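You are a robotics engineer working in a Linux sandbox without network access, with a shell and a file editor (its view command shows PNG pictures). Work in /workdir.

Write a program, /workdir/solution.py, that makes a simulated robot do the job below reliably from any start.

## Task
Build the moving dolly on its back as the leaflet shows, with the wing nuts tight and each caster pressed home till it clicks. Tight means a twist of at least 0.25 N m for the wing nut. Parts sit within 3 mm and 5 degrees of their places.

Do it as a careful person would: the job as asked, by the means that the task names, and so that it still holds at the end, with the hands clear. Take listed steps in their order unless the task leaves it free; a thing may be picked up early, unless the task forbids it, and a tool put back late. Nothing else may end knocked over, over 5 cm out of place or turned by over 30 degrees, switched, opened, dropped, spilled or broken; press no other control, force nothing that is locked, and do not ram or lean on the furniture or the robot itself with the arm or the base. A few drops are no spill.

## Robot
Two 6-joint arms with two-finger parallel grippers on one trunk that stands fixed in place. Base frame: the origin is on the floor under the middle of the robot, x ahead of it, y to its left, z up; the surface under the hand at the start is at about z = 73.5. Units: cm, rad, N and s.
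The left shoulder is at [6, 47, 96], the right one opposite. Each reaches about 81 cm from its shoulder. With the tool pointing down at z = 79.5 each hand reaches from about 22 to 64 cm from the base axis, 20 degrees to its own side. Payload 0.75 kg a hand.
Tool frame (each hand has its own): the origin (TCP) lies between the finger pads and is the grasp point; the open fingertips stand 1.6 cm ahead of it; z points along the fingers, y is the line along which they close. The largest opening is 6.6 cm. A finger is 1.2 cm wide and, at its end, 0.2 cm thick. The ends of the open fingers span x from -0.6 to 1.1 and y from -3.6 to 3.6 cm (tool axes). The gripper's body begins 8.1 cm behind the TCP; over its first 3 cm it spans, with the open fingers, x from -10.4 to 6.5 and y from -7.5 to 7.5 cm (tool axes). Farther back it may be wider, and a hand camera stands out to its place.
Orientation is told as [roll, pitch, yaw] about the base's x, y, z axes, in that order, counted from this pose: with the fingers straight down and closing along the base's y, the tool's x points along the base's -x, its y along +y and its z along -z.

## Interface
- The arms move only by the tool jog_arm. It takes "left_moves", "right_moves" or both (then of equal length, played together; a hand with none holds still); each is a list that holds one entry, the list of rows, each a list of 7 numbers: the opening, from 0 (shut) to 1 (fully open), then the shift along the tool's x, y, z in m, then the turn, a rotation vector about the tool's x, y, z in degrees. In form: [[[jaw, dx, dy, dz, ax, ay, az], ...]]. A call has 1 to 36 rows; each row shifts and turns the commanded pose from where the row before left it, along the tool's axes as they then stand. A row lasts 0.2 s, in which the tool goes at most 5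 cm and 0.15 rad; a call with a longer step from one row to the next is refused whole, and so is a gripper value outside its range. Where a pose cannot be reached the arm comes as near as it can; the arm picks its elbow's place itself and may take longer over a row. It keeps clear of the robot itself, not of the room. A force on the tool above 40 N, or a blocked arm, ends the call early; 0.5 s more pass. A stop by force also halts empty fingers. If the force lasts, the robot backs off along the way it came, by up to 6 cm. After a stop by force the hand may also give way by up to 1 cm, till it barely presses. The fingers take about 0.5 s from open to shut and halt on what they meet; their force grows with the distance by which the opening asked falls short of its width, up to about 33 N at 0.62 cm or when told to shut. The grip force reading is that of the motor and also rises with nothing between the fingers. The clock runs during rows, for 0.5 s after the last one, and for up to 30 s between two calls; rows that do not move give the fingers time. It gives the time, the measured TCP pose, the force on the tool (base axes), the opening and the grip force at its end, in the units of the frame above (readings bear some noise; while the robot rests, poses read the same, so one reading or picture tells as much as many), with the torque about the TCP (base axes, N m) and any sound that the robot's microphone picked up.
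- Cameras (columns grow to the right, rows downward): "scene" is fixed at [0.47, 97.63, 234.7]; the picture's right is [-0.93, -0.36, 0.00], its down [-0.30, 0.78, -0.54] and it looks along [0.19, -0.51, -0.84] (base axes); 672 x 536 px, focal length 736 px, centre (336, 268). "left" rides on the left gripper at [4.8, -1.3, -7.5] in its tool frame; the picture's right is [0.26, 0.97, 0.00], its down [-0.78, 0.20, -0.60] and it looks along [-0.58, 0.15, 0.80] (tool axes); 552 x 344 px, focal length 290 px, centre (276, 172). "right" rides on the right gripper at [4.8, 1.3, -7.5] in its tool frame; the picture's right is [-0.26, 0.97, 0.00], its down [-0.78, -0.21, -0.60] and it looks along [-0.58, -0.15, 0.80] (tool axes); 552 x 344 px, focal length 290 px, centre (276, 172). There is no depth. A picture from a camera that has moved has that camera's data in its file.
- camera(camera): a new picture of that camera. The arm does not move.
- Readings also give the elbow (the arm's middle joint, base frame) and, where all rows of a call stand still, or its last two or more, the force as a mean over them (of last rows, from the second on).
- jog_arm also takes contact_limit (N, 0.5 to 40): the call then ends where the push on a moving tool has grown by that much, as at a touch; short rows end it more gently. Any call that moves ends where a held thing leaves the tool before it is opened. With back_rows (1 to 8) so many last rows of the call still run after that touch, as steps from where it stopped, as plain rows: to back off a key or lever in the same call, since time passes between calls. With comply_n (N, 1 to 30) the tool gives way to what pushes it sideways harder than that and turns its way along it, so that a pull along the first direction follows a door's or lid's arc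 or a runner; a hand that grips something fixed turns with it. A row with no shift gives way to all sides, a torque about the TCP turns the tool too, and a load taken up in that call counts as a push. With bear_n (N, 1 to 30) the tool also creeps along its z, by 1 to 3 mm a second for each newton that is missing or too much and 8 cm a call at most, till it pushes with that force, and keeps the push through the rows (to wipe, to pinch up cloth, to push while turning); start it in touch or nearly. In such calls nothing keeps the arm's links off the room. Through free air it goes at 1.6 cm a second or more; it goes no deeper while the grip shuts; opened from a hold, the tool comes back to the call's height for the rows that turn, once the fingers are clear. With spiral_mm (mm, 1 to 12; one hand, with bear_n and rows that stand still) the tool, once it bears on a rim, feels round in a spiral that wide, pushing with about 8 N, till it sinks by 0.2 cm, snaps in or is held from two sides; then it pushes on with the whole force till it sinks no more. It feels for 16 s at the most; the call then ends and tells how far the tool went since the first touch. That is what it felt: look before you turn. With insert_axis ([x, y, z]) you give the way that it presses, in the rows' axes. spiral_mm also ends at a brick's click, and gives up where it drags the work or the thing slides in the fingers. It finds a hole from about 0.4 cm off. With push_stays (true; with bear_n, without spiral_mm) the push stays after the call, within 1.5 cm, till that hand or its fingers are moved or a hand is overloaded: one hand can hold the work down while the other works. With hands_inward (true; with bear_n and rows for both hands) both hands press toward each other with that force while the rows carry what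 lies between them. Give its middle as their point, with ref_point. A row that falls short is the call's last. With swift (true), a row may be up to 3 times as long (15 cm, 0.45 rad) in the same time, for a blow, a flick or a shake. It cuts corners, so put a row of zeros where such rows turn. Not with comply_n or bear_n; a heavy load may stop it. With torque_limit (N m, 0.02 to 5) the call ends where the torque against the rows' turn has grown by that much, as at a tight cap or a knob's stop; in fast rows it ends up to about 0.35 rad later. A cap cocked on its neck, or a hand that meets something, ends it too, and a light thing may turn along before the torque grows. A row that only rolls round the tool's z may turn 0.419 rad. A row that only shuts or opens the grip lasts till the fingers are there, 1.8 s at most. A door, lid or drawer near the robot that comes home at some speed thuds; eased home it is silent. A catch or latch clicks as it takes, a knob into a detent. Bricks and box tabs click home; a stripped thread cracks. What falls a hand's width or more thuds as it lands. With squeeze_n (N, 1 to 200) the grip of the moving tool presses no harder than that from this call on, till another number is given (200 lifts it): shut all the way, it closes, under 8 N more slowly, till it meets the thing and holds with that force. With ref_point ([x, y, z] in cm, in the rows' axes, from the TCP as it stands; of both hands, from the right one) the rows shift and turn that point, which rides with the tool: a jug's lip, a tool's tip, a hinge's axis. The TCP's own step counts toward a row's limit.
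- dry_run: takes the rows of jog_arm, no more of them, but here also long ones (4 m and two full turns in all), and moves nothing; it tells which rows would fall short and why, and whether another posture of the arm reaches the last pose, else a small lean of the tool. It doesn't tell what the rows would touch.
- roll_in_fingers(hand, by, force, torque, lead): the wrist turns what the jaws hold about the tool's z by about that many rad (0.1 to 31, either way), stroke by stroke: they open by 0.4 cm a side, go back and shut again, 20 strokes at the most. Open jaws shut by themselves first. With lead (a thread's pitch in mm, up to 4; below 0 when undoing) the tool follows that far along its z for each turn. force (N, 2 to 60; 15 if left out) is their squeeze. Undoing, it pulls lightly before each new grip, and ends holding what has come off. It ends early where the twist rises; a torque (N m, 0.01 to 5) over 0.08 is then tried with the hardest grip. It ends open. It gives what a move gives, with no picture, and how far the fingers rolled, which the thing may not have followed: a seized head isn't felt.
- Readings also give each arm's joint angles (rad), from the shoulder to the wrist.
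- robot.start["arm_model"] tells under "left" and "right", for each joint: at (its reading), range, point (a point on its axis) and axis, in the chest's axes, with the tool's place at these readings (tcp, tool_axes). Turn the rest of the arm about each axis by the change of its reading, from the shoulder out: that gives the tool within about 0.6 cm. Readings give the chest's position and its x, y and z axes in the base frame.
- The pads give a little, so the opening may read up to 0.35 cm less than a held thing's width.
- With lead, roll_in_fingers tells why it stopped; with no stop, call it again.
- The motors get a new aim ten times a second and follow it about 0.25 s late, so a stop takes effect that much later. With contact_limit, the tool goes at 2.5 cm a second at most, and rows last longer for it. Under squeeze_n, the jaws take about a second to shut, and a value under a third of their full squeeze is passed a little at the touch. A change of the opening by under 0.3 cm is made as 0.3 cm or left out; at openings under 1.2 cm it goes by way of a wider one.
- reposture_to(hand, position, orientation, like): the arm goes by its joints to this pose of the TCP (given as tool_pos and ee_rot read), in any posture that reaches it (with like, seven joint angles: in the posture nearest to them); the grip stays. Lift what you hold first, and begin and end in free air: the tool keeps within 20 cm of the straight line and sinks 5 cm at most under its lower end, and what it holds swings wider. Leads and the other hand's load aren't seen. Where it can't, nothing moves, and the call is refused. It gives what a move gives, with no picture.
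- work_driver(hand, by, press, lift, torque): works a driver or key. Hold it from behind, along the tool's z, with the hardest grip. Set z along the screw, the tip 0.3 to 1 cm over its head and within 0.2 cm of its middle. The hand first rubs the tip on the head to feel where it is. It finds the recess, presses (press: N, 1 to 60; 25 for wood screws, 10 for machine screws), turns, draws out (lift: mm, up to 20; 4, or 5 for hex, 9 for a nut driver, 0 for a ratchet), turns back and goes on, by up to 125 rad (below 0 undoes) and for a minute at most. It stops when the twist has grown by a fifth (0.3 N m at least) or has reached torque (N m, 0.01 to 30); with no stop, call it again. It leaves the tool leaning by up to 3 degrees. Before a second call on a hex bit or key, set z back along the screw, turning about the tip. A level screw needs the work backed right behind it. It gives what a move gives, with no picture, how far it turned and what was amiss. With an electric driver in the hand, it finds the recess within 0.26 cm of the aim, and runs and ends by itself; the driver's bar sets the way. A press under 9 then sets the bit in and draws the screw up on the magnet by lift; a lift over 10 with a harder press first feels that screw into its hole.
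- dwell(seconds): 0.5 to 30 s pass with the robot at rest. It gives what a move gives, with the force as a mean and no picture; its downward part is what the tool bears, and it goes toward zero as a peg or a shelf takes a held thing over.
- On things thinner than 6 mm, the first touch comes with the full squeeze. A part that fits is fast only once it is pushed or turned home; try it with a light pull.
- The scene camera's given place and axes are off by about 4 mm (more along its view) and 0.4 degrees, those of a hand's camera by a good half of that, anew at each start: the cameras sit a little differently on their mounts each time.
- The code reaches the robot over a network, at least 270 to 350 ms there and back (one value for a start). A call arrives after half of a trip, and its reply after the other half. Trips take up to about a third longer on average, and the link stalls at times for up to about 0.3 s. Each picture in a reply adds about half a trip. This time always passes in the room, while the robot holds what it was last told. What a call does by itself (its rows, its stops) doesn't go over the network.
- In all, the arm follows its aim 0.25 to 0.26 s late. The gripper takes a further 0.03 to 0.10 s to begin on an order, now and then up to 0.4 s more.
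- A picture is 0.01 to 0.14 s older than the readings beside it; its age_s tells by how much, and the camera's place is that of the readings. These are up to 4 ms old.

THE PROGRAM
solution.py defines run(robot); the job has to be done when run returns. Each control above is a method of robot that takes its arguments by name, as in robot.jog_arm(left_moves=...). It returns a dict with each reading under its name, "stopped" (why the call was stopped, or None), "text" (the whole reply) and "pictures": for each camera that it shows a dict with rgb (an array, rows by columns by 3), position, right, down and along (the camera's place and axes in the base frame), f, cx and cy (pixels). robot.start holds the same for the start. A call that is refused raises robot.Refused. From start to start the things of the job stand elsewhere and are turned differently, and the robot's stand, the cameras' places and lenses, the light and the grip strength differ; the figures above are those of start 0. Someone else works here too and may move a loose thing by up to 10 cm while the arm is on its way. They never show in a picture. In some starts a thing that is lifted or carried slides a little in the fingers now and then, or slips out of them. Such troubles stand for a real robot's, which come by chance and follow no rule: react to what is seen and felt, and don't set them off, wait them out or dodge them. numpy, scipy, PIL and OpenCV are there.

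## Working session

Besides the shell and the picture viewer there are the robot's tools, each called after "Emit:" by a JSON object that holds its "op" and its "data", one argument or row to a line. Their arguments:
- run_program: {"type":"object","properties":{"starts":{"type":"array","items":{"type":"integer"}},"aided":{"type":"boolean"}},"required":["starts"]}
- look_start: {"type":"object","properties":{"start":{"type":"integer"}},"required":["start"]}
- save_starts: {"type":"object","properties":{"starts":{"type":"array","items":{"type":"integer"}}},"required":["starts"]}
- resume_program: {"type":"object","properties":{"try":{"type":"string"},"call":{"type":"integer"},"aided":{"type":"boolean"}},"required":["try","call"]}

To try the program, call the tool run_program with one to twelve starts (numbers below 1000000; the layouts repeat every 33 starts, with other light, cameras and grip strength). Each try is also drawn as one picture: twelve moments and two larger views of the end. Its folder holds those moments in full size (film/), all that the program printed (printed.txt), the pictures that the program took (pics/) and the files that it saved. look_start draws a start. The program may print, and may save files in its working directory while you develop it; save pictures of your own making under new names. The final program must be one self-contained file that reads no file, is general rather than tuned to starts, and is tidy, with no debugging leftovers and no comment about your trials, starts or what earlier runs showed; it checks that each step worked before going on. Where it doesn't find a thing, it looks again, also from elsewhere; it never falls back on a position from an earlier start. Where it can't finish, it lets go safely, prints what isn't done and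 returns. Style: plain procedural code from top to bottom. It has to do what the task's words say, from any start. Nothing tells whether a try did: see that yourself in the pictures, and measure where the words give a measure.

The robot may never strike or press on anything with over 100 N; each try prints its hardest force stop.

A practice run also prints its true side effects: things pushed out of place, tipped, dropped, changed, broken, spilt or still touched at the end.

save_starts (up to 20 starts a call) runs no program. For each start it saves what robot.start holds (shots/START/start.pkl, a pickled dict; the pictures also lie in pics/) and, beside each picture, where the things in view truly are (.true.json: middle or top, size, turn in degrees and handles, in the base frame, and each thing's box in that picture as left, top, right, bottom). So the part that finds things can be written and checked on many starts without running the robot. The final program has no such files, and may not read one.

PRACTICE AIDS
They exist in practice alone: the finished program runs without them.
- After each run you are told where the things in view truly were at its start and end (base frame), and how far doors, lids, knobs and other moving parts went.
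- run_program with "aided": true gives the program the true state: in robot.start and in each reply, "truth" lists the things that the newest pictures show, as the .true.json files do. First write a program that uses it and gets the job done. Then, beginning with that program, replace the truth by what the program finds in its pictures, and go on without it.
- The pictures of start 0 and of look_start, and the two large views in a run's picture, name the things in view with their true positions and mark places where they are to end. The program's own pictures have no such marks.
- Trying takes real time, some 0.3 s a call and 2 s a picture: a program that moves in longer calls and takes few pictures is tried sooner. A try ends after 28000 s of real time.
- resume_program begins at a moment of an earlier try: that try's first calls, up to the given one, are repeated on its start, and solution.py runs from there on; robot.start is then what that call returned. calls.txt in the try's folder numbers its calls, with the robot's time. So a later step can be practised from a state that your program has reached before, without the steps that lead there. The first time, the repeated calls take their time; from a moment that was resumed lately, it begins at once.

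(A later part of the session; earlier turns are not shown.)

```bash
cd /workdir && cat src/p6a*.py src/p6b*.py
```

```text
# ---------------------------------------------------------------- looking

ERROR_SPREAD = np.array([.012, .006, .006] + [.04] * 3 + [.25, .25, .7] + [.06] * 3 + [.004] * 3)


def told_mount(hand):
    s = SIDE[hand]
    return frame(square(np.array([[0.2558 * s, -0.7756, -0.5771], [0.9667, 0.2054 * s, 0.1525 * s], [0, -0.597, 0.8023]])),
                 [4.77, -1.26 * s, -7.52])


def find_mount(hand, picture):
    """Where the camera truly sits on the hand, from the open fingers in its picture."""
    view = dict(view_of(picture), T=told_mount(hand))
    fingers = fingers_at(np.eye(4), STATE[hand]['width'])
    fit([view], fingers, [], [(fingers, view['T'], [0.2] * 3 + [0.003] * 3)], (20, 8, 4))
    trace('mount', hand, [round(f['match'], 2) for f in fingers])  # DEV
    return shift(0, STATE[hand]['width'] / 2) @ inv(fingers[0]['T']) @ view['T']


def robot_in_view(camera, tool=None):
    """The parts of the robot that may hide something from a camera."""
    parts = [new_thing('platform', np.eye(4))]
    for hand in SIDE:
        links = chain(hand, STATE[hand]['q'])
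        parts.append(new_thing('foot', links[0]))
        if hand == camera:
            parts += fingers_at(tool, STATE[hand]['width'])
        else:
            parts += [new_thing('link', links[1]), new_thing('link', links[2]), new_thing('palm', links[5])]
            parts += fingers_at(links[5], STATE[hand]['width'])
    return parts


def look(camera):
    view = view_of(STATE['robot'].camera(camera=camera)['pictures'][camera])
    if camera in SIDE:
        view['q'] = inverse(camera, view['T'] @ inv(told_mount(camera)))
        view['tool'] = tool_at(camera, view['q'])
        view['T'] = view['tool'] @ STATE[camera]['mount']
    return dict(view, camera=camera, robot=robot_in_view(camera, view.get('tool')))


def assembly():
    return [STATE['deck']] + [thing for thing in STATE['things'] if thing['seat'] is not None]


def move_assembly(T):
    change = T @ inv(STATE['deck']['T'])
    for thing in assembly():
        thing['T'] = change @ thing['T']


def flat_at(x, y, yaw):
    return shift(x, y, TABLE_Z) @ rz(yaw)


def level_assembly():
    T = STATE['deck']['T']
    move_assembly(flat_at(T[0, 3], T[1, 3], yaw_of(T)))


def solve_errors(sights):
    """Both arms' errors and the deck's place, from where each picture puts its hand over the deck."""
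    T = STATE['deck']['T']
    spread = np.r_[ERROR_SPREAD, ERROR_SPREAD, 3, 3, 0.2]
    start = np.r_[np.zeros(30), T[0, 3], T[1, 3], yaw_of(T)]

    def misfit(x):
        values, rows = start + x * spread, [x]
        for errors, hand in zip((values[:15], values[15:30]), SIDE):
            own = [s for s in sights if s['hand'] == hand]
            if own:
                eyes = tool_at(hand, np.array([s['q'] for s in own]), errors) @ STATE[hand]['mount']
                off = six_of(inv(eyes) @ flat_at(*values[30:]) @ inv(np.array([s['deck'] for s in own])))
                off = np.einsum('nij,nj->ni', np.array([s['weight'] for s in own]), off)
                rows.append((off / (1 + (off ** 2).sum(1, keepdims=True) / 25) ** 0.25).ravel())
        return np.concatenate(rows)

    result = least_squares(misfit, np.zeros(33), max_nfev=40)
    values = start + result.x * spread
    STATE['left']['errors'], STATE['right']['errors'] = values[:15], values[15:30]
    move_assembly(flat_at(*values[30:]))
    return np.linalg.norm(result.fun[33:].reshape(-1, 6), axis=1)


def sight_deck(hand, sights):
    """Adds to the sights where the deck lies in the hand's camera."""
    view, deck = look(hand), STATE['deck']
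    known = sum(s['hand'] == hand for s in sights)
    for spread, reaches in (([0.5] * 3 + [0.015] * 3, (20, 8, 4, 2.5)), ([1] * 3 + [0.04] * 3, (48, 12, 6, 3)),
                            ([2] * 3 + [0.06] * 3, (80, 24, 8, 3)))[known < 2:]:
        seen = dict(deck)
        doubt = fit([view], [seen], others_than(deck), [([seen], view['T'], spread)], reaches)
        trace_view('sight', view, seen)  # DEV
        if doubt is not None and seen['match'] > 0.72 and seen['seen'] > 50:
            doubt = doubt + np.diag([0.03] * 3 + [0.0012] * 3) ** 2
            sights.append(dict(hand=hand, q=view['q'], deck=inv(view['T']) @ seen['T'],
                               weight=np.linalg.cholesky(inv(doubt)).T))
            off = solve_errors(sights)
            trace('errors', off.round(1), STATE[hand]['errors'].round(3))  # DEV
            return True
    return False


def viewpoint(hand, target, distance, heading, tilt, roll=0.0):
    """A tool pose whose camera has the target in the part of its picture that the fingers leave free."""
    return shift(*target) @ rz(heading) @ ry(-tilt) @ DOWN @ rz(roll) @ shift(-4.8 + 0.4 * distance, 0, 7.5 - distance)


def calibrate(hand, sights):
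    """Looks at the deck from postures that differ in every joint."""
    s, wanted = SIDE[hand], len(sights) + 8
    take_turn(hand)
    room = room_for(steep=1)
    x, y = STATE['deck']['T'][:2, 3]
    n = 600
    poses = np.array([viewpoint(hand, (x + a, y + s * b, 75), d, -s * heading, tilt, roll) for a, b, d, heading, tilt, roll in
                      RANDOM.uniform([-8, 2, 21, -1, -0.25, -1.2], [4, 16, 30, 2.2, 0.5, 1.2], (n, 6))])
    q = joints_for(hand, poses)
    ok = in_range(q) & (q[:, 2] > 0.55) & (q[:, 4] > 0.5) & (abs(q[:, 5]) < 2.6) & (poses[:, 2, 3] > 87)
    ok &= hand_gap(room, hand, q, FULL_OPEN) > 2
    q, used = q[ok], [STATE[hand]['q']]
    for _ in range(14):
        scale = np.array([2, 2, 1.5, 1.5, 1.5, 0.7])
        novelty = np.linalg.norm((q[:, None] - np.array(used)) * scale, axis=2).min(1)
        used.append(q[np.argmax(novelty - 0.35 * abs(q - STATE[hand]['q']).max(1))])
        travel(hand, tool_at(hand, used[-1]), FULL_OPEN)
        sight_deck(hand, sights)
        if len(sights) == wanted:
            break
    return len(sights) > wanted - 4


# ---------------------------------------------------------------- finding things

def resting(kind, up):
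    """The pose of a thing that lies on a top with its own direction up pointing upward."""
    T = frame(Rotation.align_vectors([[0, 0, 1]], [up])[0].as_matrix(), 0)
    return shift(z=-apply(T, CORNERS[kind])[:, 2].min()) @ T


RESTS = {kind: [resting(kind, (0, 0, 1))] for kind in ('deck', 'stand', 'spine', 'rail', 'nut', 'ring')}
RESTS['caster'] = [resting('caster', (-0.18, side * 0.98, -0.08)) for side in (1, -1)]
RESTS['caster'].append(np.eye(4))
RESTS['leaflet'] = [np.eye(4)]
COLOUR = dict(deck=PINE, leaflet=PAPER, stand=PINE, spine=BLUE, rail=TEAK, ring=RED, caster=TYRE, nut=STEEL)
MATCH = dict(deck=0.65, leaflet=0.6, stand=0.55, spine=0.6, rail=0.6, nut=0.55, ring=0.6, caster=0.6)
# The materials in light and shade, against the table: log brightness, red over green, green over blue.
PAINTS = np.array([(0, 0, 0, TABLE), (-0.45, 0, 0, TABLE), (-0.15, 0.145, 0.27, PINE), (-0.6, 0.17, 0.25, PINE), (-0.7, 0.32, 0.33, TEAK),
                   (-1.2, 0.34, 0.28, TEAK), (-0.48, -0.33, -0.4, BLUE), (-0.85, 0.88, 0.06, RED), (-1.15, 0, -0.02, TYRE)])
FIRST_MATCH = dict(nut=0.75, ring=0.75, caster=0.68)
COUNT = dict(deck=1, leaflet=1, stand=1, spine=1, rail=2, nut=4, ring=4, caster=4)
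HEART = dict(caster=WHEEL, nut=(0, 0, 1.1), ring=(0, 0, 0))
TABLE_LOW, TABLE_HIGH = np.array([16, -62]), np.array([80, 64])


def stencil_of(kind, rest):
    """Points on a resting thing's own colour, and points just beside it."""
    corners, step = apply(rest, CORNERS[kind]), min(0.2 + RADIUS[kind] / 40, 0.6)
    rim = (2, 4) if kind == 'leaflet' else (0.6, 1.3)
    x, y = np.meshgrid(*(np.arange(corners[:, k].min() - rim[1], corners[:, k].max() + rim[1], step) for k in (0, 1)))
    points = np.c_[x.ravel(), y.ravel(), np.zeros(x.size)]
    rays = unit(points - [0, 0, 2000])
    depth, stuff, _, _ = cast(np.array([0, 0, 2000]), rays, [new_thing(kind, rest)])
    points[:, 2] = 2000 + depth * rays[:, 2]
    inside = points[stuff == COLOUR[kind]]
    far, nearest = cKDTree(inside[:, :2]).query(points[:, :2])
    points[:, 2] = inside[nearest, 2]
    beside = points[(far > rim[0]) & (far < rim[1])]
    return [RANDOM.choice(some, 50 + int(6 * RADIUS[kind])) for some in (inside, beside)]


STENCILS = {kind: stencil_of(kind, RESTS[kind][0]) for kind in COLOUR}


def on_table(points):
    return ((points[..., :2] > TABLE_LOW) & (points[..., :2] < TABLE_HIGH)).all(axis=-1)


def foreseen(view, things):
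    """For each pixel the material, owner and point that the known things make it show."""
    height, width = view['image'].shape[:2]
    rays, eye = rays_of(view, np.stack(np.meshgrid(np.arange(width), np.arange(height)), axis=-1).reshape(-1, 2)), view['T'][:3, 3]
    depth, stuff, _, owner = cast(eye, rays, things)
    depth = np.minimum(depth, (eye[2] - TABLE_Z) / np.maximum(-rays[:, 2], 1e-3))
    return stuff.reshape(height, width), owner.reshape(height, width), (eye + depth[:, None] * rays).reshape(height, width, 3)


def grown(mask, pixels):
    return cv2.dilate(mask.astype(np.uint8), cv2.getStructuringElement(cv2.MORPH_ELLIPSE, (2 * pixels + 1,) * 2)) > 0


def paints_of(view, bare):
    """The material that each pixel's colour speaks for, and where there is fine grey detail."""
    logs = np.log(view['image'] + 8)
    tints = np.dstack([logs.mean(axis=2), logs[..., 0] - logs[..., 1], logs[..., 1] - logs[..., 2]])
    white = STATE['white'].get(view['camera'], np.array([5.3, 0.07, 0.12]))
    if bare.sum() > 4000:
        white = np.median(tints[bare & (tints[..., 0] >= np.median(tints[bare, 0]))], axis=0)
        STATE['white'][view['camera']] = white
    paint = PAINTS[(((tints[:, :, None] - white - PAINTS[:, :3]) * [0.3, 1, 1]) ** 2).sum(axis=3).argmin(axis=2), 3]
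    smooth = cv2.GaussianBlur(tints[..., 0], (0, 0), 0.8)
    detail = cv2.morphologyEx(smooth, cv2.MORPH_GRADIENT, np.ones((3, 3))) > 0.11
    return paint, detail & ((paint == TABLE) | (paint == TYRE))


def stencil_scores(view, clues, stencil, poses):
    """From 1.5, where the clues fill the stencil and end at its edge, down to -1.5."""
    means = []
    for points in stencil:
        u, v = np.moveaxis(project(view, apply(poses, points)) + 1.5, -1, 0)
        means.append(clues[v.clip(0, len(clues) - 1).astype(int), u.clip(0, clues.shape[1] - 1).astype(int)].mean(axis=-1))
    return means[0] - 0.5 * means[1]


def lay_stencil(view, clues, kind, tops, seeds):
    """The level pose that lays a kind's stencil best on the clues, by a random search from points that show its colour."""
    stencil, clues, eye = STENCILS[kind], np.pad(clues, 1), view['T'][:3, 3]
    yaws = RANDOM.uniform(-1, 1, 3000) * (0.6 if kind == 'leaflet' else PI)
    marks, seeds = (rz(yaws)[:, :3, :3] @ RANDOM.choice(stencil[0], 3000)[..., None])[..., 0], RANDOM.choice(seeds, 3000)
    places = np.c_[(seeds + (eye - seeds) * marks[:, 2:] / (eye[2] - seeds[:, 2:]) - marks)[:, :2], yaws]
    for spread in (0, 1, 1, 0.6, 0.4, 0.25, 0.15):
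        if spread:
            noise = spread * RANDOM.normal(size=(500, 3)) * [0.5 + RADIUS[kind] / 10, 0.5 + RADIUS[kind] / 10, 0.12]
            places = np.vstack([places, RANDOM.choice(places, 500) + noise])
        poses = shift(places[:, 0], places[:, 1], tops[cells_of(places)]) @ rz(places[:, 2])
        scores = stencil_scores(view, clues, stencil, poses) - 3 * ~on_table(places)
        best = np.argsort(-scores)[:12]
        places = places[best]
    return scores[best[0]], poses[best[0]]


def guesses(kind, pose):
    """The poses that a resting thing may have whose colour lies as the stencil does."""
    rest = RESTS[kind][0]
    if kind == 'nut':
        return [pose @ rz(k * PI / 6) @ rest for k in range(6)]
    if kind != 'caster':
        return [pose @ rest]
    wheel = apply(pose @ rest, WHEEL)
    poses = [shift(*wheel[:2], pose[2, 3]) @ rz(k * PI / 6) @ shift(*-apply(r, WHEEL)[:2]) @ r for r in RESTS[kind][:2] for k in range(12)]
    holes = [stand['T'] @ shift(0, y, STAND_TOP) for stand in all_of('stand') for y in STAND_HOLES]
    return poses + [hole @ rz(k * PI / 6) for hole in holes if np.hypot(*(hole[:2, 3] - wheel[:2])) < 4.5 for k in range(12)]


def matches(thing):
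    return thing['match'] > MATCH[thing['kind']] and thing['seen'] > 8


def fit_loose(view, thing, slack, turn=None, tilt=None, polish=(3, 2.5)):
    """A copy of a thing that is fitted to the view, as it may have slid, turned and tilted so far."""
    trial, tilt = dict(thing), tilt or (0.08 if thing['kind'] == 'caster' else 0.01)
    spread = [slack, slack, 0.1 + tilt, tilt, tilt, turn or slack / max(RADIUS[thing['kind']], 3) * 1.5]
    reach = int(1.8 * slack * view['f'] / apart(view['T'], thing['T'])) + 6
    near = [t for t in others_than(thing) if apart(t['T'], thing['T']) < RADIUS[t['kind']] + RADIUS[thing['kind']] + 10]
    doubt = fit([view], [trial], near, [([trial], level_at(thing['T']), spread)], (reach, 6, *polish))
    return dict(trial, doubt=np.inf if doubt is None else np.sqrt(doubt[0, 0] + doubt[1, 1]))


def merit(thing):
    return thing['seen'] * (thing['match'] - 0.5)


def swung(view, caster):
    """The best fit of a caster whose wheel is known better than the way its fork points."""
    swings = (shift(*WHEEL) @ HALF_TURNS[:, None] @ ry(np.arange(20) * PI / 10) @ shift(*np.negative(WHEEL))).reshape(-1, 4, 4)
    poses = caster['T'] @ swings
    trials = [dict(caster, T=T) for T in poses[apply(poses, CORNERS['caster'])[..., 2].min(axis=1) > TABLE_Z - 1.2]] + [caster]
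    for keep in (41, 8, 3):
        trials = sorted((fit_loose(view, t, 0.25, 0.1, 0.1) for t in trials[-keep:]), key=merit)
    return trials[-1]


def tumbled(view, kind, pose, shows):
    """The best fit of a small thing in any attitude, for one that leans on something or has fallen."""
    eye, heart = view['T'][:3, 3], apply(pose @ RESTS[kind][0], HEART[kind])
    pixels, middle = np.argwhere(shows)[:, ::-1], project(view, heart)
    for _ in range(3):
        away = np.linalg.norm(pixels - middle, axis=1)
        middle = pixels[away <= away.min() + 3 * view['f'] / np.linalg.norm(heart - eye)].mean(axis=0)
    ray, top, trials = rays_of(view, middle), min(pose[2, 3], TABLE_Z + DECK_TOP * (apart(pose, STATE['deck']['T']) < 23)), []
    for quaternion in RANDOM.normal(size=(dict(caster=260, nut=120, ring=25)[kind], 4)):
        T = frame(Rotation.from_quat(quaternion).as_matrix(), 0) @ shift(*np.negative(HEART[kind]))
        z = top - apply(T, CORNERS[kind])[:, 2].min()
        if kind != 'caster' or T[2, 2] > -0.5:
            trials.append(fit_loose(view, new_thing(kind, shift(*(eye + ray * (z - eye[2]) / ray[2])) @ T), 0.5, 0.25, 0.25, ()))
    for keep in (16, 4):
        trials = [fit_loose(view, t, 0.3, 0.15, 0.15) for t in sorted(trials, key=merit)[-keep:]]
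    return swung(view, max(trials, key=merit)) if kind == 'caster' else max(trials, key=merit)


def discover(view, kinds):
    """Adds to the known things those of the given kinds that the view shows and that are not yet accounted for."""
    stuff, _, points = foreseen(view, view['robot'] + STATE['things'])
    paint, detail = paints_of(view, (stuff == TABLE) & on_table(points))
    hidden = grown(grown(stuff == ROBOT, 8) & np.isin(paint, (TYRE, TABLE)) & (view['image'].mean(axis=2) < 120), 3)
    near = np.linalg.norm(points - view['T'][:3, 3], axis=2) < 50
    tops = room_of([t for t in STATE['things'] if t['seat'] is not None or t['kind'] in ('deck', 'stand')], 1)['tops']
    for kind in kinds:
        if kind == 'leaflet':
            shows = grown(detail, 4) & ~grown(stuff == PINE, 4)
        elif kind == 'nut':
            shows = grown(detail & ~grown(np.isin(stuff, (STEEL, TYRE, HUB, HOLE, PAPER)), 6) & ~grown(paint == TEAK, 3), 1)
            shows &= ~(grown(stuff == TABLE, 4) & grown(stuff != TABLE, 4))
        else:
            shows = (paint == COLOUR[kind]) & ~grown((stuff == COLOUR[kind]) | (stuff == PAPER), 3)
        for _ in range(8):
            seeds = points[shows & ~hidden & on_table(points - [20 * (kind == 'leaflet'), 0, 0]) & (near | (kind in ('deck', 'leaflet')))]
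            if len(seeds) < 30 or COUNT[kind] == len(all_of(kind)) == 1:
                break
            score, pose = lay_stencil(view, np.where(hidden, 0, np.where(shows, 1, -1)), kind, tops, seeds)
            if score < (0.8 if kind == 'nut' else 0.45):
                break
            best = max((fit_loose(view, new_thing(kind, T), 0.4 + RADIUS[kind] / 20, 0.2 if RADIUS[kind] < 8 else 0.05)
                        for T in guesses(kind, pose)), key=merit)
            plain = new_thing(kind, pose @ RESTS[kind][0])
            if best['match'] < 0.75 and kind in HEART and len(all_of(kind)) < COUNT[kind] and share_in_view(view, plain, []) > 0.9:
                best = max(best, tumbled(view, kind, pose, shows & ~hidden), key=merit)
                trace('tumbled')  # DEV
            good = matches(best) and best['doubt'] < (2.5 if kind == 'leaflet' else 0.4) and best['match'] > FIRST_MATCH.get(kind, 0)
            trace('found' if good else 'rejected', kind, best['T'][:3, 3], 'score %.2f match %.2f seen %.0f doubt %.2f lean %.0f' % (score, best['match'], best['seen'], best['doubt'], np.degrees(lean_of(best['T']))))  # DEV
            covered, owner, _ = foreseen(view, [best if good else plain])
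            shows &= ~grown(owner == 0, 4)
            if good:
                STATE['things'].append(best)
                stuff = np.where(owner == 0, covered, stuff)


def loose(kind=None):
    return [t for t in others_than(STATE['deck']) if t['seat'] is None and not t['held'] and kind in (None, t['kind'])]


def forget(thing):
    STATE.update(things=others_than(thing), missed=thing['T'][:2, 3])
    thing['held'] = None


def in_picture(view, points, margin):
    pixels = project(view, points)
    return ((pixels > margin) & (pixels < np.array(view['image'].shape[1::-1]) - margin)).all(axis=-1)


def share_in_view(view, thing, others):
    points, eye = apply(thing['T'], CLOUDS[thing['kind']]), view['T'][:3, 3]
    depth = cast(eye, unit(points - eye), view['robot'] + others)[0]
    return (in_picture(view, points, 3) & (depth > np.linalg.norm(points - eye, axis=1) - 0.4)).mean()


def levelled(thing):
    """A thing's pose without the small errors in tilt and height that lying on a level top rules out."""
    T = thing['T']
    for rest in RESTS[thing['kind']]:
        for top in (TABLE_Z, TABLE_Z + DECK_TOP, TABLE_Z + STAND_TOP):
            if rest[2, :3] @ T[2, :3] > 0.997 and abs(T[2, 3] - rest[2, 3] - top) < 0.5:
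                return frame(rz(yaw_of(T @ inv(rest)))[:3, :3] @ rest[:3, :3], [T[0, 3], T[1, 3], top + rest[2, 3]])
    return T


def take_in(view):
    """Brings what is known of the loose things up to date with a view."""
    for thing in sorted(loose(), key=lambda t: apart(t['T'], view['T'])):
        share = share_in_view(view, thing, others_than(thing))
        if share > 0.2 and apart(thing['T'], view['T']) < 45 + RADIUS[thing['kind']]:
            thing['T'] = levelled(thing)
            trial = fit_loose(view, thing, 1.5 if thing['kind'] == 'leaflet' else 0.6)
            if thing['kind'] == 'caster' and matches(trial) and trial['seen'] > 100 and levelled(thing) is thing['T']:
                trial = swung(view, trial)
            trace('refit', thing['kind'], trial['T'][:3, 3], 'by %.2f share %.2f match %.2f seen %.0f doubt %.2f' % (apart(trial['T'], thing['T']), share, trial['match'], trial['seen'], trial['doubt']), 'lean %.0f' % np.degrees(lean_of(trial['T'])))  # DEV
            if matches(trial) and trial['doubt'] < 0.3:
                thing['T'] = trial['T']
            elif not matches(trial) and share > max(trial['match'] + 0.15, 0.4) and thing['kind'] != 'leaflet':
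                trace('FORGET', thing['kind'], thing['T'][:3, 3])  # DEV
                forget(thing)
    trace_look('take_in', view)  # DEV
    discover(view, ('leaflet', 'stand', 'spine', 'rail', 'ring', 'caster', 'nut'))


def patch(x0, x1, y0, y1):
    """A grid of points on the table."""
    x, y = np.meshgrid(np.arange(max(x0, 20), min(x1, 76), 2.5), np.arange(max(y0, -59), min(y1, 60), 2.5))
    return np.c_[x.ravel(), y.ravel(), np.full(x.size, TABLE_Z + 1)]


def lookouts(hand, points):
    """Poses high over the things, and which of the points the hand's camera sees well from each."""
    targets = RANDOM.choice(points, 700)
    outward = np.arctan2(targets[:, 1] - 47 * SIDE[hand], targets[:, 0] - 6)
    poses = np.array([viewpoint(hand, target, distance, heading + turn, tilt, roll) for target, heading, (distance, turn, tilt, roll) in
                      zip(targets, outward, RANDOM.uniform([22, -1.9, -0.3, -0.6], [33, 1.9, 0.6, 0.6], (700, 4)))])
    q = joints_for(hand, poses)
    poses = poses[in_range(q) & (q[:, 2] > 0.55) & (poses[:, 2, 3] > 88) & (poses[:, 0, 3] < 64) & (hand_gap(room_for(steep=1), hand, q, FULL_OPEN) > 3.5)]
    eyes = poses @ STATE[hand]['mount']
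    across, down, depth = np.moveaxis(apply(inv(eyes), points), -1, 0)
    height, far = eyes[:, 2, 3:] - TABLE_Z, np.linalg.norm([across, down, depth], axis=0)
    past_platform = points[:, 0] + (eyes[:, 0, 3:] - points[:, 0]) * (PLATFORM_Z - TABLE_Z) / height > PLATFORM_X + 3
    return poses, (abs(across) < 0.8 * depth) & (abs(down / depth + 0.25) < 0.23) & (far < np.minimum(42, 1.45 * height)) & past_platform


def survey(hand, points, enough=lambda: False):
    """Looks over points of the table, as far as the hand gets to see them, or till enough is found."""
    take_turn(hand)
    poses, sees = lookouts(hand, points)
    unseen = sees.any(axis=0)
    while (sees & unseen).sum(axis=1).max() > min(2, len(points) / 40) and not enough():
        k = np.argmax((sees & unseen).sum(axis=1) / (3 + abs(joints_for(hand, poses) - STATE[hand]['q']).max(axis=1)))
        travel(hand, poses[k], FULL_OPEN)
        take_in(look(hand))
        unseen &= ~sees[k]


def all_found():
    return all(len(all_of(kind)) >= n for kind, n in COUNT.items() if kind != 'leaflet')


def survey_table(enough=lambda: False):
    for hand, points in (('left', patch(0, 70, 0, 99)), ('right', patch(0, 99, -99, 0))):
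        if not enough():
            survey(hand, points, enough)


def find_deck():
    """Finds the deck with the scene camera or else with a hand's, and names its ends from right to left."""
    for hand in SIDE:
        park(hand)
    discover(look('scene'), ('deck', 'leaflet'))
    for hand, y in (('right', -12), ('left', 18), ('right', 0), ('left', 6)):
        if not all_of('deck'):
            take_turn(hand)
            travel(hand, viewpoint(hand, (38, y, TABLE_Z), 36, -0.7 * SIDE[hand], 0.1), FULL_OPEN)
            discover(look(hand), ('deck', 'leaflet'))
    for deck in all_of('deck'):
        STATE['deck'] = dict(deck, T=deck['T'] @ rz(PI * (yaw_of(deck['T']) > 0)))
        STATE['things'] = [STATE['deck']] + others_than(deck)
    return bool(all_of('deck'))
```

```bash
cd /workdir && cat src/p7*.py src/p9*.py src/dev.py src/x9.py build.py
```

```text
# ---------------------------------------------------------------- choosing hands, grasps and places to hand over

PINCH = (0.3, 0, 1.14)
TO_PINCH = shift(*np.negative(PINCH))
STEPS = ('spine', 'rail', 'nut', 'ring', 'caster')
ROLLS = (0, 0.13, -0.13, 0.25, -0.25)
BACK_OFF = 4.5
SET_DOWN_COST = 5.0
ALIKE = dict(spine=HALF_TURNS, rail=HALF_TURNS, nut=HALF_TURNS, ring=ALL_ROUND, caster=np.eye(4)[None])
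ALIKE_IN_SEAT = dict(ALIKE, nut=ALL_ROUND, caster=ALL_ROUND)


def depth_in(kind, points):
    return np.max([-(points @ s['planes'][:, :3].T + s['planes'][:, 3]).max(axis=-1) for s in SHAPES[kind]], axis=0)


def grasps_of(kind):
    """The ways to hold a part: the tool's pose on it, the width held, the opening to come with, and a cost."""
    tilts = np.radians([0, 10, -10, 20, -20, 32, -32, 44, -44])
    steep = np.radians([0, 20, -20, 42, -42, 52, -52, 70, -70, 86, -86, 106, -106, 126, -126])
    if kind == 'spine':
        ways = [(shift(x, 0, z) @ ry(t), 3.0, 0.1 * x * x + z) for x in (0, 2, -2, 4, -4) for z in (0.1, 0.35) for t in tilts]
    elif kind == 'rail':
        ways = [(shift(0, y, 1.7 if y else 2.45) @ rz(PI / 2) @ ry(t), 4.58, 0.15 * y * y) for y in (0, 3, -3) for t in tilts]
    elif kind == 'nut':
        ways = [(rz(turn) @ shift(-0.25, 0, 0.85) @ ry(t), 1.66, 2 * abs(turn)) for turn in (0, 0.35, -0.35) for t in tilts]
        ways += [(shift(z=1.6) @ rz(PI / 2) @ ry(t), 4.22, 1.5) for t in np.r_[tilts, steep[7:]]]
    elif kind == 'ring':
        ways = [(shift(z=0.15) @ ry(t), 5.6, 0) for t in tilts]
    else:
        ways = [(shift(*WHEEL) @ ry(round_wheel) @ rx(t) @ rz(flip * PI / 2) @ shift(z=-0.35), 4.98, abs(round_wheel))
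                for round_wheel in np.radians([0, 17, -17, 34, 50, -30]) for flip in (1, -1) for t in steep]
        ways += [(shift(*WHEEL) @ ry(t) @ shift(z=1.55) @ flip, 1.94, 2.5) for t in steep for flip in HALF_TURNS]
        ways += [(shift(z=z) @ rz(side * PI / 2 + turn) @ ry(PI / 2 + t) @ shift(z=-0.2) @ flip, width, cost)
                 for z, width, cost in ((0.4, 3.6, 3), (-1.2, 0.94, 4.5)) for side in (1, -1) for turn in (0, 0.35, -0.35, 0.65, -0.65)
                 for t in (0, 0.35, -0.35, 0.7) for flip in HALF_TURNS]
    grasps = [(T @ DOWN @ TO_PINCH, width, min(width + spare, FULL_OPEN), cost + extra)
              for T, width, cost in ways for spare, extra in ((1.4, 0), (0.75, 1.2))]
    grasps = [g for g in grasps if depth_in(kind, hand_points(g[0], g[2])).max() < -0.1 and
              depth_in(kind, hand_points(g[0], g[1] + 0.2)).max() < 0.03]
    return dict(zip(('T', 'width', 'opening', 'cost'), map(np.array, zip(*grasps))))


GRASPS = {kind: grasps_of(kind) for kind in STEPS}


def strain(q):
    """The cost of coming near the ends of the joints' ranges."""
    margin = np.minimum(q - JOINT_LOW, JOINT_HIGH - q)
    return 2.5 * np.exp(-margin.clip(0) / [0.1, 0.08, 0.12, 0.2, 0.2, 0.15]).sum(axis=-1)


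def pose_costs(room, hand, tools, openings, least=0.1):
    """What it costs to work at these tool poses; infinite where one is out of reach or has no room."""
    shape, tools = tools.shape[:-2], tools.reshape(-1, 4, 4)
    openings, costs = np.broadcast_to(openings, shape).ravel(), np.full(len(tools), np.inf)
    some = np.flatnonzero(tools[:, 2, 2] < -0.55)
    q, back, up = (joints_for(hand, T) for T in (tools[some], tools[some] @ shift(z=-BACK_OFF), shift(z=BACK_OFF) @ tools[some]))
    ok = in_range(q) & in_range(back) & in_range(up + [0, 0, 0.08, 0, 0, 0])
    some, q, back = some[ok], q[ok], back[ok]
    for part in np.array_split(np.arange(len(some)), len(some) // 2000 + 1):
        gap = hand_gap(room, hand, q[part], openings[some[part]])
        part, gap = part[gap > least], gap[gap > least]
        for k in (0.3, 0.65, 1):
            gap = np.minimum(gap, hand_gap(room, hand, q[part] + k * (back[part] - q[part]), openings[some[part]]))
        lean = PI - lean_of(tools[some[part]])
        costs[some[part]] = np.where(gap > least, 5 * np.exp((0.1 - gap) / 0.3) + strain(q[part]) + 2 * lean ** 2, np.inf)
    return costs.reshape(shape)


def rolled(roll):
    """The hand leant to one finger's side; the part turns to suit the pads as they shut."""
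    return inv(TO_PINCH) @ rx(roll) @ TO_PINCH


def grasp_costs(room, kind, poses, roll=0.0):
    """Costs by hand, pose and grasp."""
    grasps = GRASPS[kind]
    tools = poses[..., None, :, :] @ grasps['T'] @ rolled(roll)
    return np.array([pose_costs(room, hand, tools, grasps['opening']) for hand in SIDE]) + grasps['cost'] + 10 * abs(roll) + 50 * roll ** 2


def seat_at(kind, seat):
    """Where a seat is now. Rings and casters go by their rail, which has some play on the deck."""
    T = STATE['deck']['T'] @ seat
    if kind in ('ring', 'caster'):
        rail = min((t for t in assembly() if t['kind'] == 'rail'), key=lambda t: apart(t['T'], T))
        T = rail['T'] @ inv(rail['seat']) @ seat
    return T


def seat_costs(room, kind, seat):
    costs = grasp_costs(room, kind, seat_at(kind, seat) @ ALIKE_IN_SEAT[kind]).min(axis=1)
    if kind == 'nut':
        costs[:, lean_of(GRASPS[kind]['T'] @ DOWN) > 0.05] = np.inf
    return costs


def spare_places(room, kind):
    """Poses on the deck or the table where a part can lie free and steady."""
    deck = STATE['deck']['T']
    spots = [apply(deck, (x, y, 0)) for x in (-11, -7.5, -4, 0, 4, 7.5, 11) for y in (-8.4, -7, -5, 5, 7, 8.4)]
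    spots += [(x, y, 0) for x in np.arange(24, 58, 5.5) for y in np.arange(-56, 50, 6.0)]
    turns = rz(yaw_of(deck) + np.arange(dict(ring=1, caster=12).get(kind, 6)) * PI / 6)
    spots = np.array(spots)
    spots[:, 2] = room['tops'][cells_of(spots)]
    spots = spots[(spots[:, 2] < TABLE_Z + 0.05) | (abs(spots[:, 2] - TABLE_Z - DECK_TOP) < 0.05)]
    poses = (shift(*spots.T)[:, None, None] @ turns[:, None] @ np.array(RESTS[kind])).reshape(-1, 4, 4)
    top = np.repeat(spots[:, 2], len(poses) // len(spots))[:, None]
    points = apply(poses, CLOUDS[kind])
    under = np.linalg.norm(CLOUDS[kind][:, :2], axis=1) < 7.5
    steady = (abs(room['tops'][cells_of(points[:, under])] - top) < 0.05).all(axis=1) & (points[..., 1].min(axis=1) > -59)
    points[..., 2] = top + 0.6
    gaps = gap_at(room, points).min(axis=1)
    poses, gaps = poses[steady & (gaps > 0.7)], gaps[steady & (gaps > 0.7)]
    some = np.argsort(abs(poses[:, 1, 3] + 8) + RANDOM.uniform(0, 45, len(poses)))[:360]
    return poses[some], 3 * np.exp((0.7 - gaps[some]) / 0.4)


def by_places(room, kind, straight):
    """Spare places, and for each hand, place and grasp the cost of setting a part down there and going on to its seat."""
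    places, place_costs = spare_places(room, kind)
    at_place = grasp_costs(room, kind, places[:, None] @ ALIKE[kind]).min(axis=2)
    onward = straight
    for _ in range(2):
        from_place = (at_place + onward[:, None]).min(axis=(0, 2), initial=np.inf)
        costs = at_place + (from_place + place_costs + SET_DOWN_COST)[:, None]
        onward = np.minimum(straight, costs.min(axis=1, initial=np.inf))
    return places, costs


def best_move(things, seat, whim=0.0):
    """The cheapest way to begin bringing one of the things to the seat; whim varies the choice after a failure."""
    kind = things[0]['kind']
    room = room_for(*things) if len(things) == 1 else room_for()
    rooms = [room_for(t) for t in things]
    picks = np.array([[grasp_costs(own, kind, t['T'] @ ALIKE[kind], roll) for t, own in zip(things, rooms)] for roll in ROLLS])
    picks += whim * RANDOM.random(picks.shape)
    onward = straight = seat_costs(room, kind, seat)
    if (picks + straight[:, None]).min() > picks.min() + SET_DOWN_COST + 1.5:
        places, via = by_places(room, kind, straight)
        onward = np.minimum(straight, via.min(axis=1, initial=np.inf))
    costs = picks + onward[:, None]
    r, t, h, alike, g = np.unravel_index(costs.argmin(), costs.shape)
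    return dict(cost=costs.min(), thing=things[t], hand=list(SIDE)[h], grasp=ALIKE[kind][alike] @ GRASPS[kind]['T'][g], roll=ROLLS[r],
                width=GRASPS[kind]['width'][g], opening=GRASPS[kind]['opening'][g],
                place=places[via[h, :, g].argmin()] if onward[h, g] < straight[h, g] else None)


def seats_of(kind):
    """A kind's seats on the deck, the right end and the far side first."""
    top = DECK_TOP + RAIL_TOP
    corners = [(x, y) for x in (1, -1) for y in (1, -1)]
    return dict(spine=[shift(z=DECK_TOP + 0.8)], rail=[shift(x * STUD_X, 0, DECK_TOP) for x in (1, -1)],
                nut=[shift(x * STUD_X, y * STUD_Y, top) for x, y in corners],
                ring=[shift(x * STUD_X, y * BOSS_Y, top + 0.7) for x, y in corners],
                caster=[shift(x * STUD_X, y * BOSS_Y, DECK_TOP + BOSS_TOP + COLLAR) for x, y in corners])[kind]


# ---------------------------------------------------------------- the job

NAMES = dict(spine='spine', rail='rails', nut='wing nuts', ring='bumper rings', caster='casters')


def search(kind):
    """Looks for a missing part, first round the spot where one was missed, then all over the table."""
    def found():
        return len(all_of(kind)) >= COUNT[kind]

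    x, y = STATE['missed']
    for reach in (5, 14):
        if not found():
            survey('left' if y > STATE['deck']['T'][1, 3] else 'right', patch(x - reach, x + reach, y - reach, y + reach), found)
    survey_table(found)


def put_in(hand, seat):
    """Takes the held part to its seat and makes it fast there. True once it is seen to sit."""
    thing = held_by(hand)
    kind, turned = thing['kind'], None
    STATE['clicked'] = False
    for _ in range(4):
        turned = line_up(hand, seat)
        if turned is not None and (kind == 'nut' or lower_in(hand, turned)):
            break
        if not holds(hand):
            return False
        if turned is not None:
            trace('RETRY')  # DEV
            ease(hand)
            glide(hand, shift(z=ENTRY[kind] + 2 - off_seat(thing, turned)[2]) @ tool_of(hand), 0.7)
        if not holds(hand):
            return False
    else:
        set_down(hand)
        return False
    trace_state('%s%d in' % (kind, len(assembly())))  # DEV
    if kind == 'nut':
        start_nut(hand, turned)
        if not screw_down(hand, thing, turned):
            forget(thing)
            return False
    else:
        if kind == 'caster':
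            press_till_click(hand)
        let_go(hand)
    return inspect(hand, thing, turned) and (kind != 'caster' or press_wheel(thing))


def press_wheel(caster):
    """Presses on the wheel of a caster that hasn't clicked yet."""
    for _ in range(3):
        hand = None if STATE['clicked'] else set_fingertips(caster, np.add(WHEEL, (0, 0, 3.0)))
        if hand:
            stroke(hand, (0, 0, -0.5), 5)
            press_till_click(hand)
            glide(hand, tool_of(hand) @ shift(z=-BACK_OFF))
    if not STATE['clicked']:
        STATE['doubts'].append('a caster was pressed hard but not heard to click')
    return True


def mount(kind, seat):
    """Gets a part into a seat, with a fresh look and a new plan after each mishap."""
    mishaps = 0
    for _ in range(20):
        if len(all_of(kind)) < COUNT[kind]:
            search(kind)
        things = [t for t in loose(kind) if (abs(apply(inv(STATE['deck']['T']), t['T'][:3, 3]))[:2] < (20, 13.5)).all()] or loose(kind)
        move = best_move(things, seat, min(mishaps, 4)) if things else None
        if move:  # DEV
            trace('PLAN', kind, move['thing']['T'][:3, 3], move['hand'], 'cost %.1f width %.1f roll %.2f lean %.0f' % (move['cost'], move['width'], move['roll'], np.degrees(PI - lean_of(move['thing']['T'] @ move['grasp']))), None if move['place'] is None else move['place'][:3, 3])  # DEV
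        if move and np.isfinite(move['cost']):
            if not take(move):
                mishaps += 1
            elif move['place'] is not None:
                set_down(move['hand'], move['place'])
            elif put_in(move['hand'], seat):
                return True
            else:
                mishaps += 1
        else:
            mishaps += 2
            if things and kind == 'spine':
                free_spine(things[0])
            elif things:
                forget(things[0])
        if mishaps:  # DEV
            trace('MISHAPS', mishaps)  # DEV
        if mishaps > 10:
            break
    return False


def bring_studs_in_reach():
    """Draws the deck a little closer where a hand could not stand upright over each stud."""
    room = room_of([], 3)
    if max(seat_costs(room, 'nut', seat).min() for seat in seats_of('nut')) > 2:
        shift_deck(-3.3)


def wake(robot):
    STATE.update(robot=robot, things=[], white={}, clicked=False, doubts=[], missed=(45, -35))
    STATE['robot'] = Counted(robot)  # DEV
    STATE['deck shifted'] = False
    for hand in SIDE:
        STATE[hand] = dict(errors=np.zeros(15), opening=FULL_OPEN, parked=False)
    take_reading(robot.start)
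    for hand in SIDE:
        arm, way = STATE[hand], felt_way(hand)
        arm.update(way=way, order=order_for(hand, arm['q'], way), mount=find_mount(hand, robot.start['pictures'][hand]))


def get_ready():
    sights = []
    if not (find_deck() and calibrate('right', sights) and calibrate('left', sights)):
        return False
    survey_table()
    survey_table(all_found)
    trace_state('surveyed')  # DEV
    return True


def build():
    for kind in STEPS:
        for seat in seats_of(kind):
            if any(t['kind'] == kind and apart(t['seat'], seat) < 1 for t in assembly()[1:]):  # DEV
                continue  # DEV
            if not mount(kind, seat):
                return
            if kind == 'spine':
                bring_studs_in_reach()
            trace_state('done%d' % (len(assembly()) - 1))  # DEV


def report():
    seated = [t['kind'] for t in assembly()]
    undone = ['%d of the %d %s not mounted' % (COUNT[k] - seated.count(k), COUNT[k], NAMES[k]) for k in STEPS if seated.count(k) < COUNT[k]]
    print('Not done: ' + '; '.join(undone + STATE['doubts']) if undone or STATE['doubts'] else 'The dolly is built.')


import pickle, os, time
LOG = dict(lines=[], views=[], n=0)
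np.set_printoptions(precision=2, suppress=True, linewidth=200)


def trace(*words):
    LOG['lines'].append(' '.join(str(w) for w in words))
    if LOG.get('echo'):
        print(LOG['lines'][-1])


def trace_reply(hand, reply, q, felt):
    arm = STATE[hand]
    off = tool_of(hand)[:3, 3] - tool_at(hand, q)[:3, 3]
    extra = [l.split('; the commanded')[0][:110] for l in reply['text'].split('\n') if not l.startswith(('time', 'stops so far', 'left_', 'right_', 'chest', 'left joints', 'right joints'))]
    LOG.setdefault('raw', []).append(dict(hand=hand, expected=q, q=arm['q'], F=arm['force'], M=arm['torque'], way=arm['way'], felt=felt, held=(held_by(hand) or {}).get('kind'), t=reply['time'], stopped=reply['stopped']))
    f = lambda v, n=2: '[' + ' '.join('%.*f' % (n, x) for x in v) + ']'
    trace('  ', hand[0] + '%.0f' % reply['time'], f(tool_of(hand)[:3, 3]), 'off' + f(off), 'w%.2f/%.0f' % (arm['width'], arm['grasp']), 'F' + f(arm['force'], 0), 'Mz%.2f' % arm['torque'][2], f(felt[1:3], 1), ' | '.join(extra))


def trace_view(tag, view, *things):
    LOG['n'] += 1
    im = cv2.resize(view['rgb'], None, fx=1.5, fy=1.5, interpolation=cv2.INTER_CUBIC)
    d = STATE.pop('drawn', None)
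    if d:
        for p, g in zip(d['pixels'], d['good']):
            cv2.circle(im, tuple(np.round(((p + .5) * 1.5 - .5) * 16).astype(int)), 14, (0, 255, 0) if g else (255, 0, 255), -1, cv2.LINE_AA, 4)
    words = ' '.join('%s %.2f/%.0f' % (t['kind'], t.get('match', 0), t.get('seen', 0)) for t in things)
    cv2.putText(im, '%d %s' % (LOG['n'], tag), (4, 18), 0, 0.6, (255, 255, 0), 2)
    trace('view', LOG['n'], tag, words)
    if not LOG.get('nosave'):
        cv2.imwrite('f%03d.jpg' % LOG['n'], im[..., ::-1], [cv2.IMWRITE_JPEG_QUALITY, 88])
        LOG['views'].append(dict(n=LOG['n'], tag=tag, view={k: v for k, v in view.items() if k not in ('rgb', 'image')},
                                 png=cv2.imencode('.png', view['rgb'])[1], things=[dict(t) for t in STATE['things']], used=[dict(t) for t in things]))


def trace_look(tag, view):
    STATE.pop('drawn', None)
    trace_view(tag, view)


def trace_save():
    open('trace.txt', 'w').write('\n'.join(LOG['lines']) + '\n')
    pickle.dump(dict(views=LOG['views'], states=LOG.get('states'), raw=LOG.get('raw')), open('trace.pkl', 'wb'))


def trace_state(tag):
    LOG.setdefault('states', {})[tag] = pickle.dumps({k: v for k, v in STATE.items() if k not in ('robot', 'drawn')})
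    trace('STATE', tag, 'call', LOG.get('calls'))


class Counted:
    def __init__(self, robot):
        self.robot = robot

    def __getattr__(self, name):
        item = getattr(self.robot, name)
        if name in ('start', 'Refused'):
            return item

        def call(**kw):
            reply = item(**kw)
            LOG['calls'] = LOG.get('calls', 0) + 1
            return reply
        return call


def resume(robot, run, tag):
    STATE.update(pickle.loads(pickle.load(open('/workdir/runs/%s/trace.pkl' % run, 'rb'))['states'][tag]), robot=Counted(robot))
    take_reading(robot.start)
    for hand in SIDE:
        STATE[hand].update(way=felt_way(hand), order=order_for(hand, STATE[hand]['q'], felt_way(hand)))


KIND_OF = {'dolly deck': 'deck', 'dolly spine': 'spine', 'dolly rail': 'rail', 'wing nut': 'nut', 'bumper ring': 'ring', 'stem caster': 'caster', 'caster stand': 'stand'}


def truth_things(truth):
    out = []
    for t in truth:
        kind = KIND_OF[t['name']]
        yaw = np.radians(t['yaw'])
        T = flat_at(*t['centre'][:2], yaw) @ shift(z={'spine': 0.8, 'ring': 0.7}.get(kind, 0))
        if kind == 'caster':
            T = shift(*t['centre']) @ rz(yaw) @ rx(np.radians(t['tilt'])) @ shift(-1.05, 0, -1.7)
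        if not any(o['kind'] == kind and apart(o['T'], T) < 1 for o in out):
            out.append(new_thing(kind, T))
    return out


RESUME = {}


def run(robot):
    try:
        if robot.start['time'] > 1:
            resume(robot, *RESUME[min(RESUME, key=lambda t: abs(t - robot.start['time']))])
            for k, v in dict(clicked=False, doubts=[], missed=(45, -35)).items():
                STATE.setdefault(k, v)
            STATE.setdefault('deck shifted', False)
        else:
            wake(robot)
            assert get_ready()
        build()
        for hand in SIDE:
            park(hand)
        report()
    finally:
        trace_save()
import sys,glob,re
def source(parts,dev=True):
    s=''.join(open(p).read() for p in parts)
    if not dev: s=''.join(l for l in s.splitlines(True) if '# DEV' not in l)
    return s
if __name__=='__main__':
    a=sys.argv[1:]
    core=sorted(glob.glob('/workdir/src/p*.py'))
    if a==['final']: s=source(core,False)
    else: s=source(core+['/workdir/src/dev.py']+a)
    open('/workdir/solution.py','w').write(s)
    open('/workdir/lib.py','w').write(source(core+['/workdir/src/dev.py']))
    compile(s,'solution.py','exec')
```

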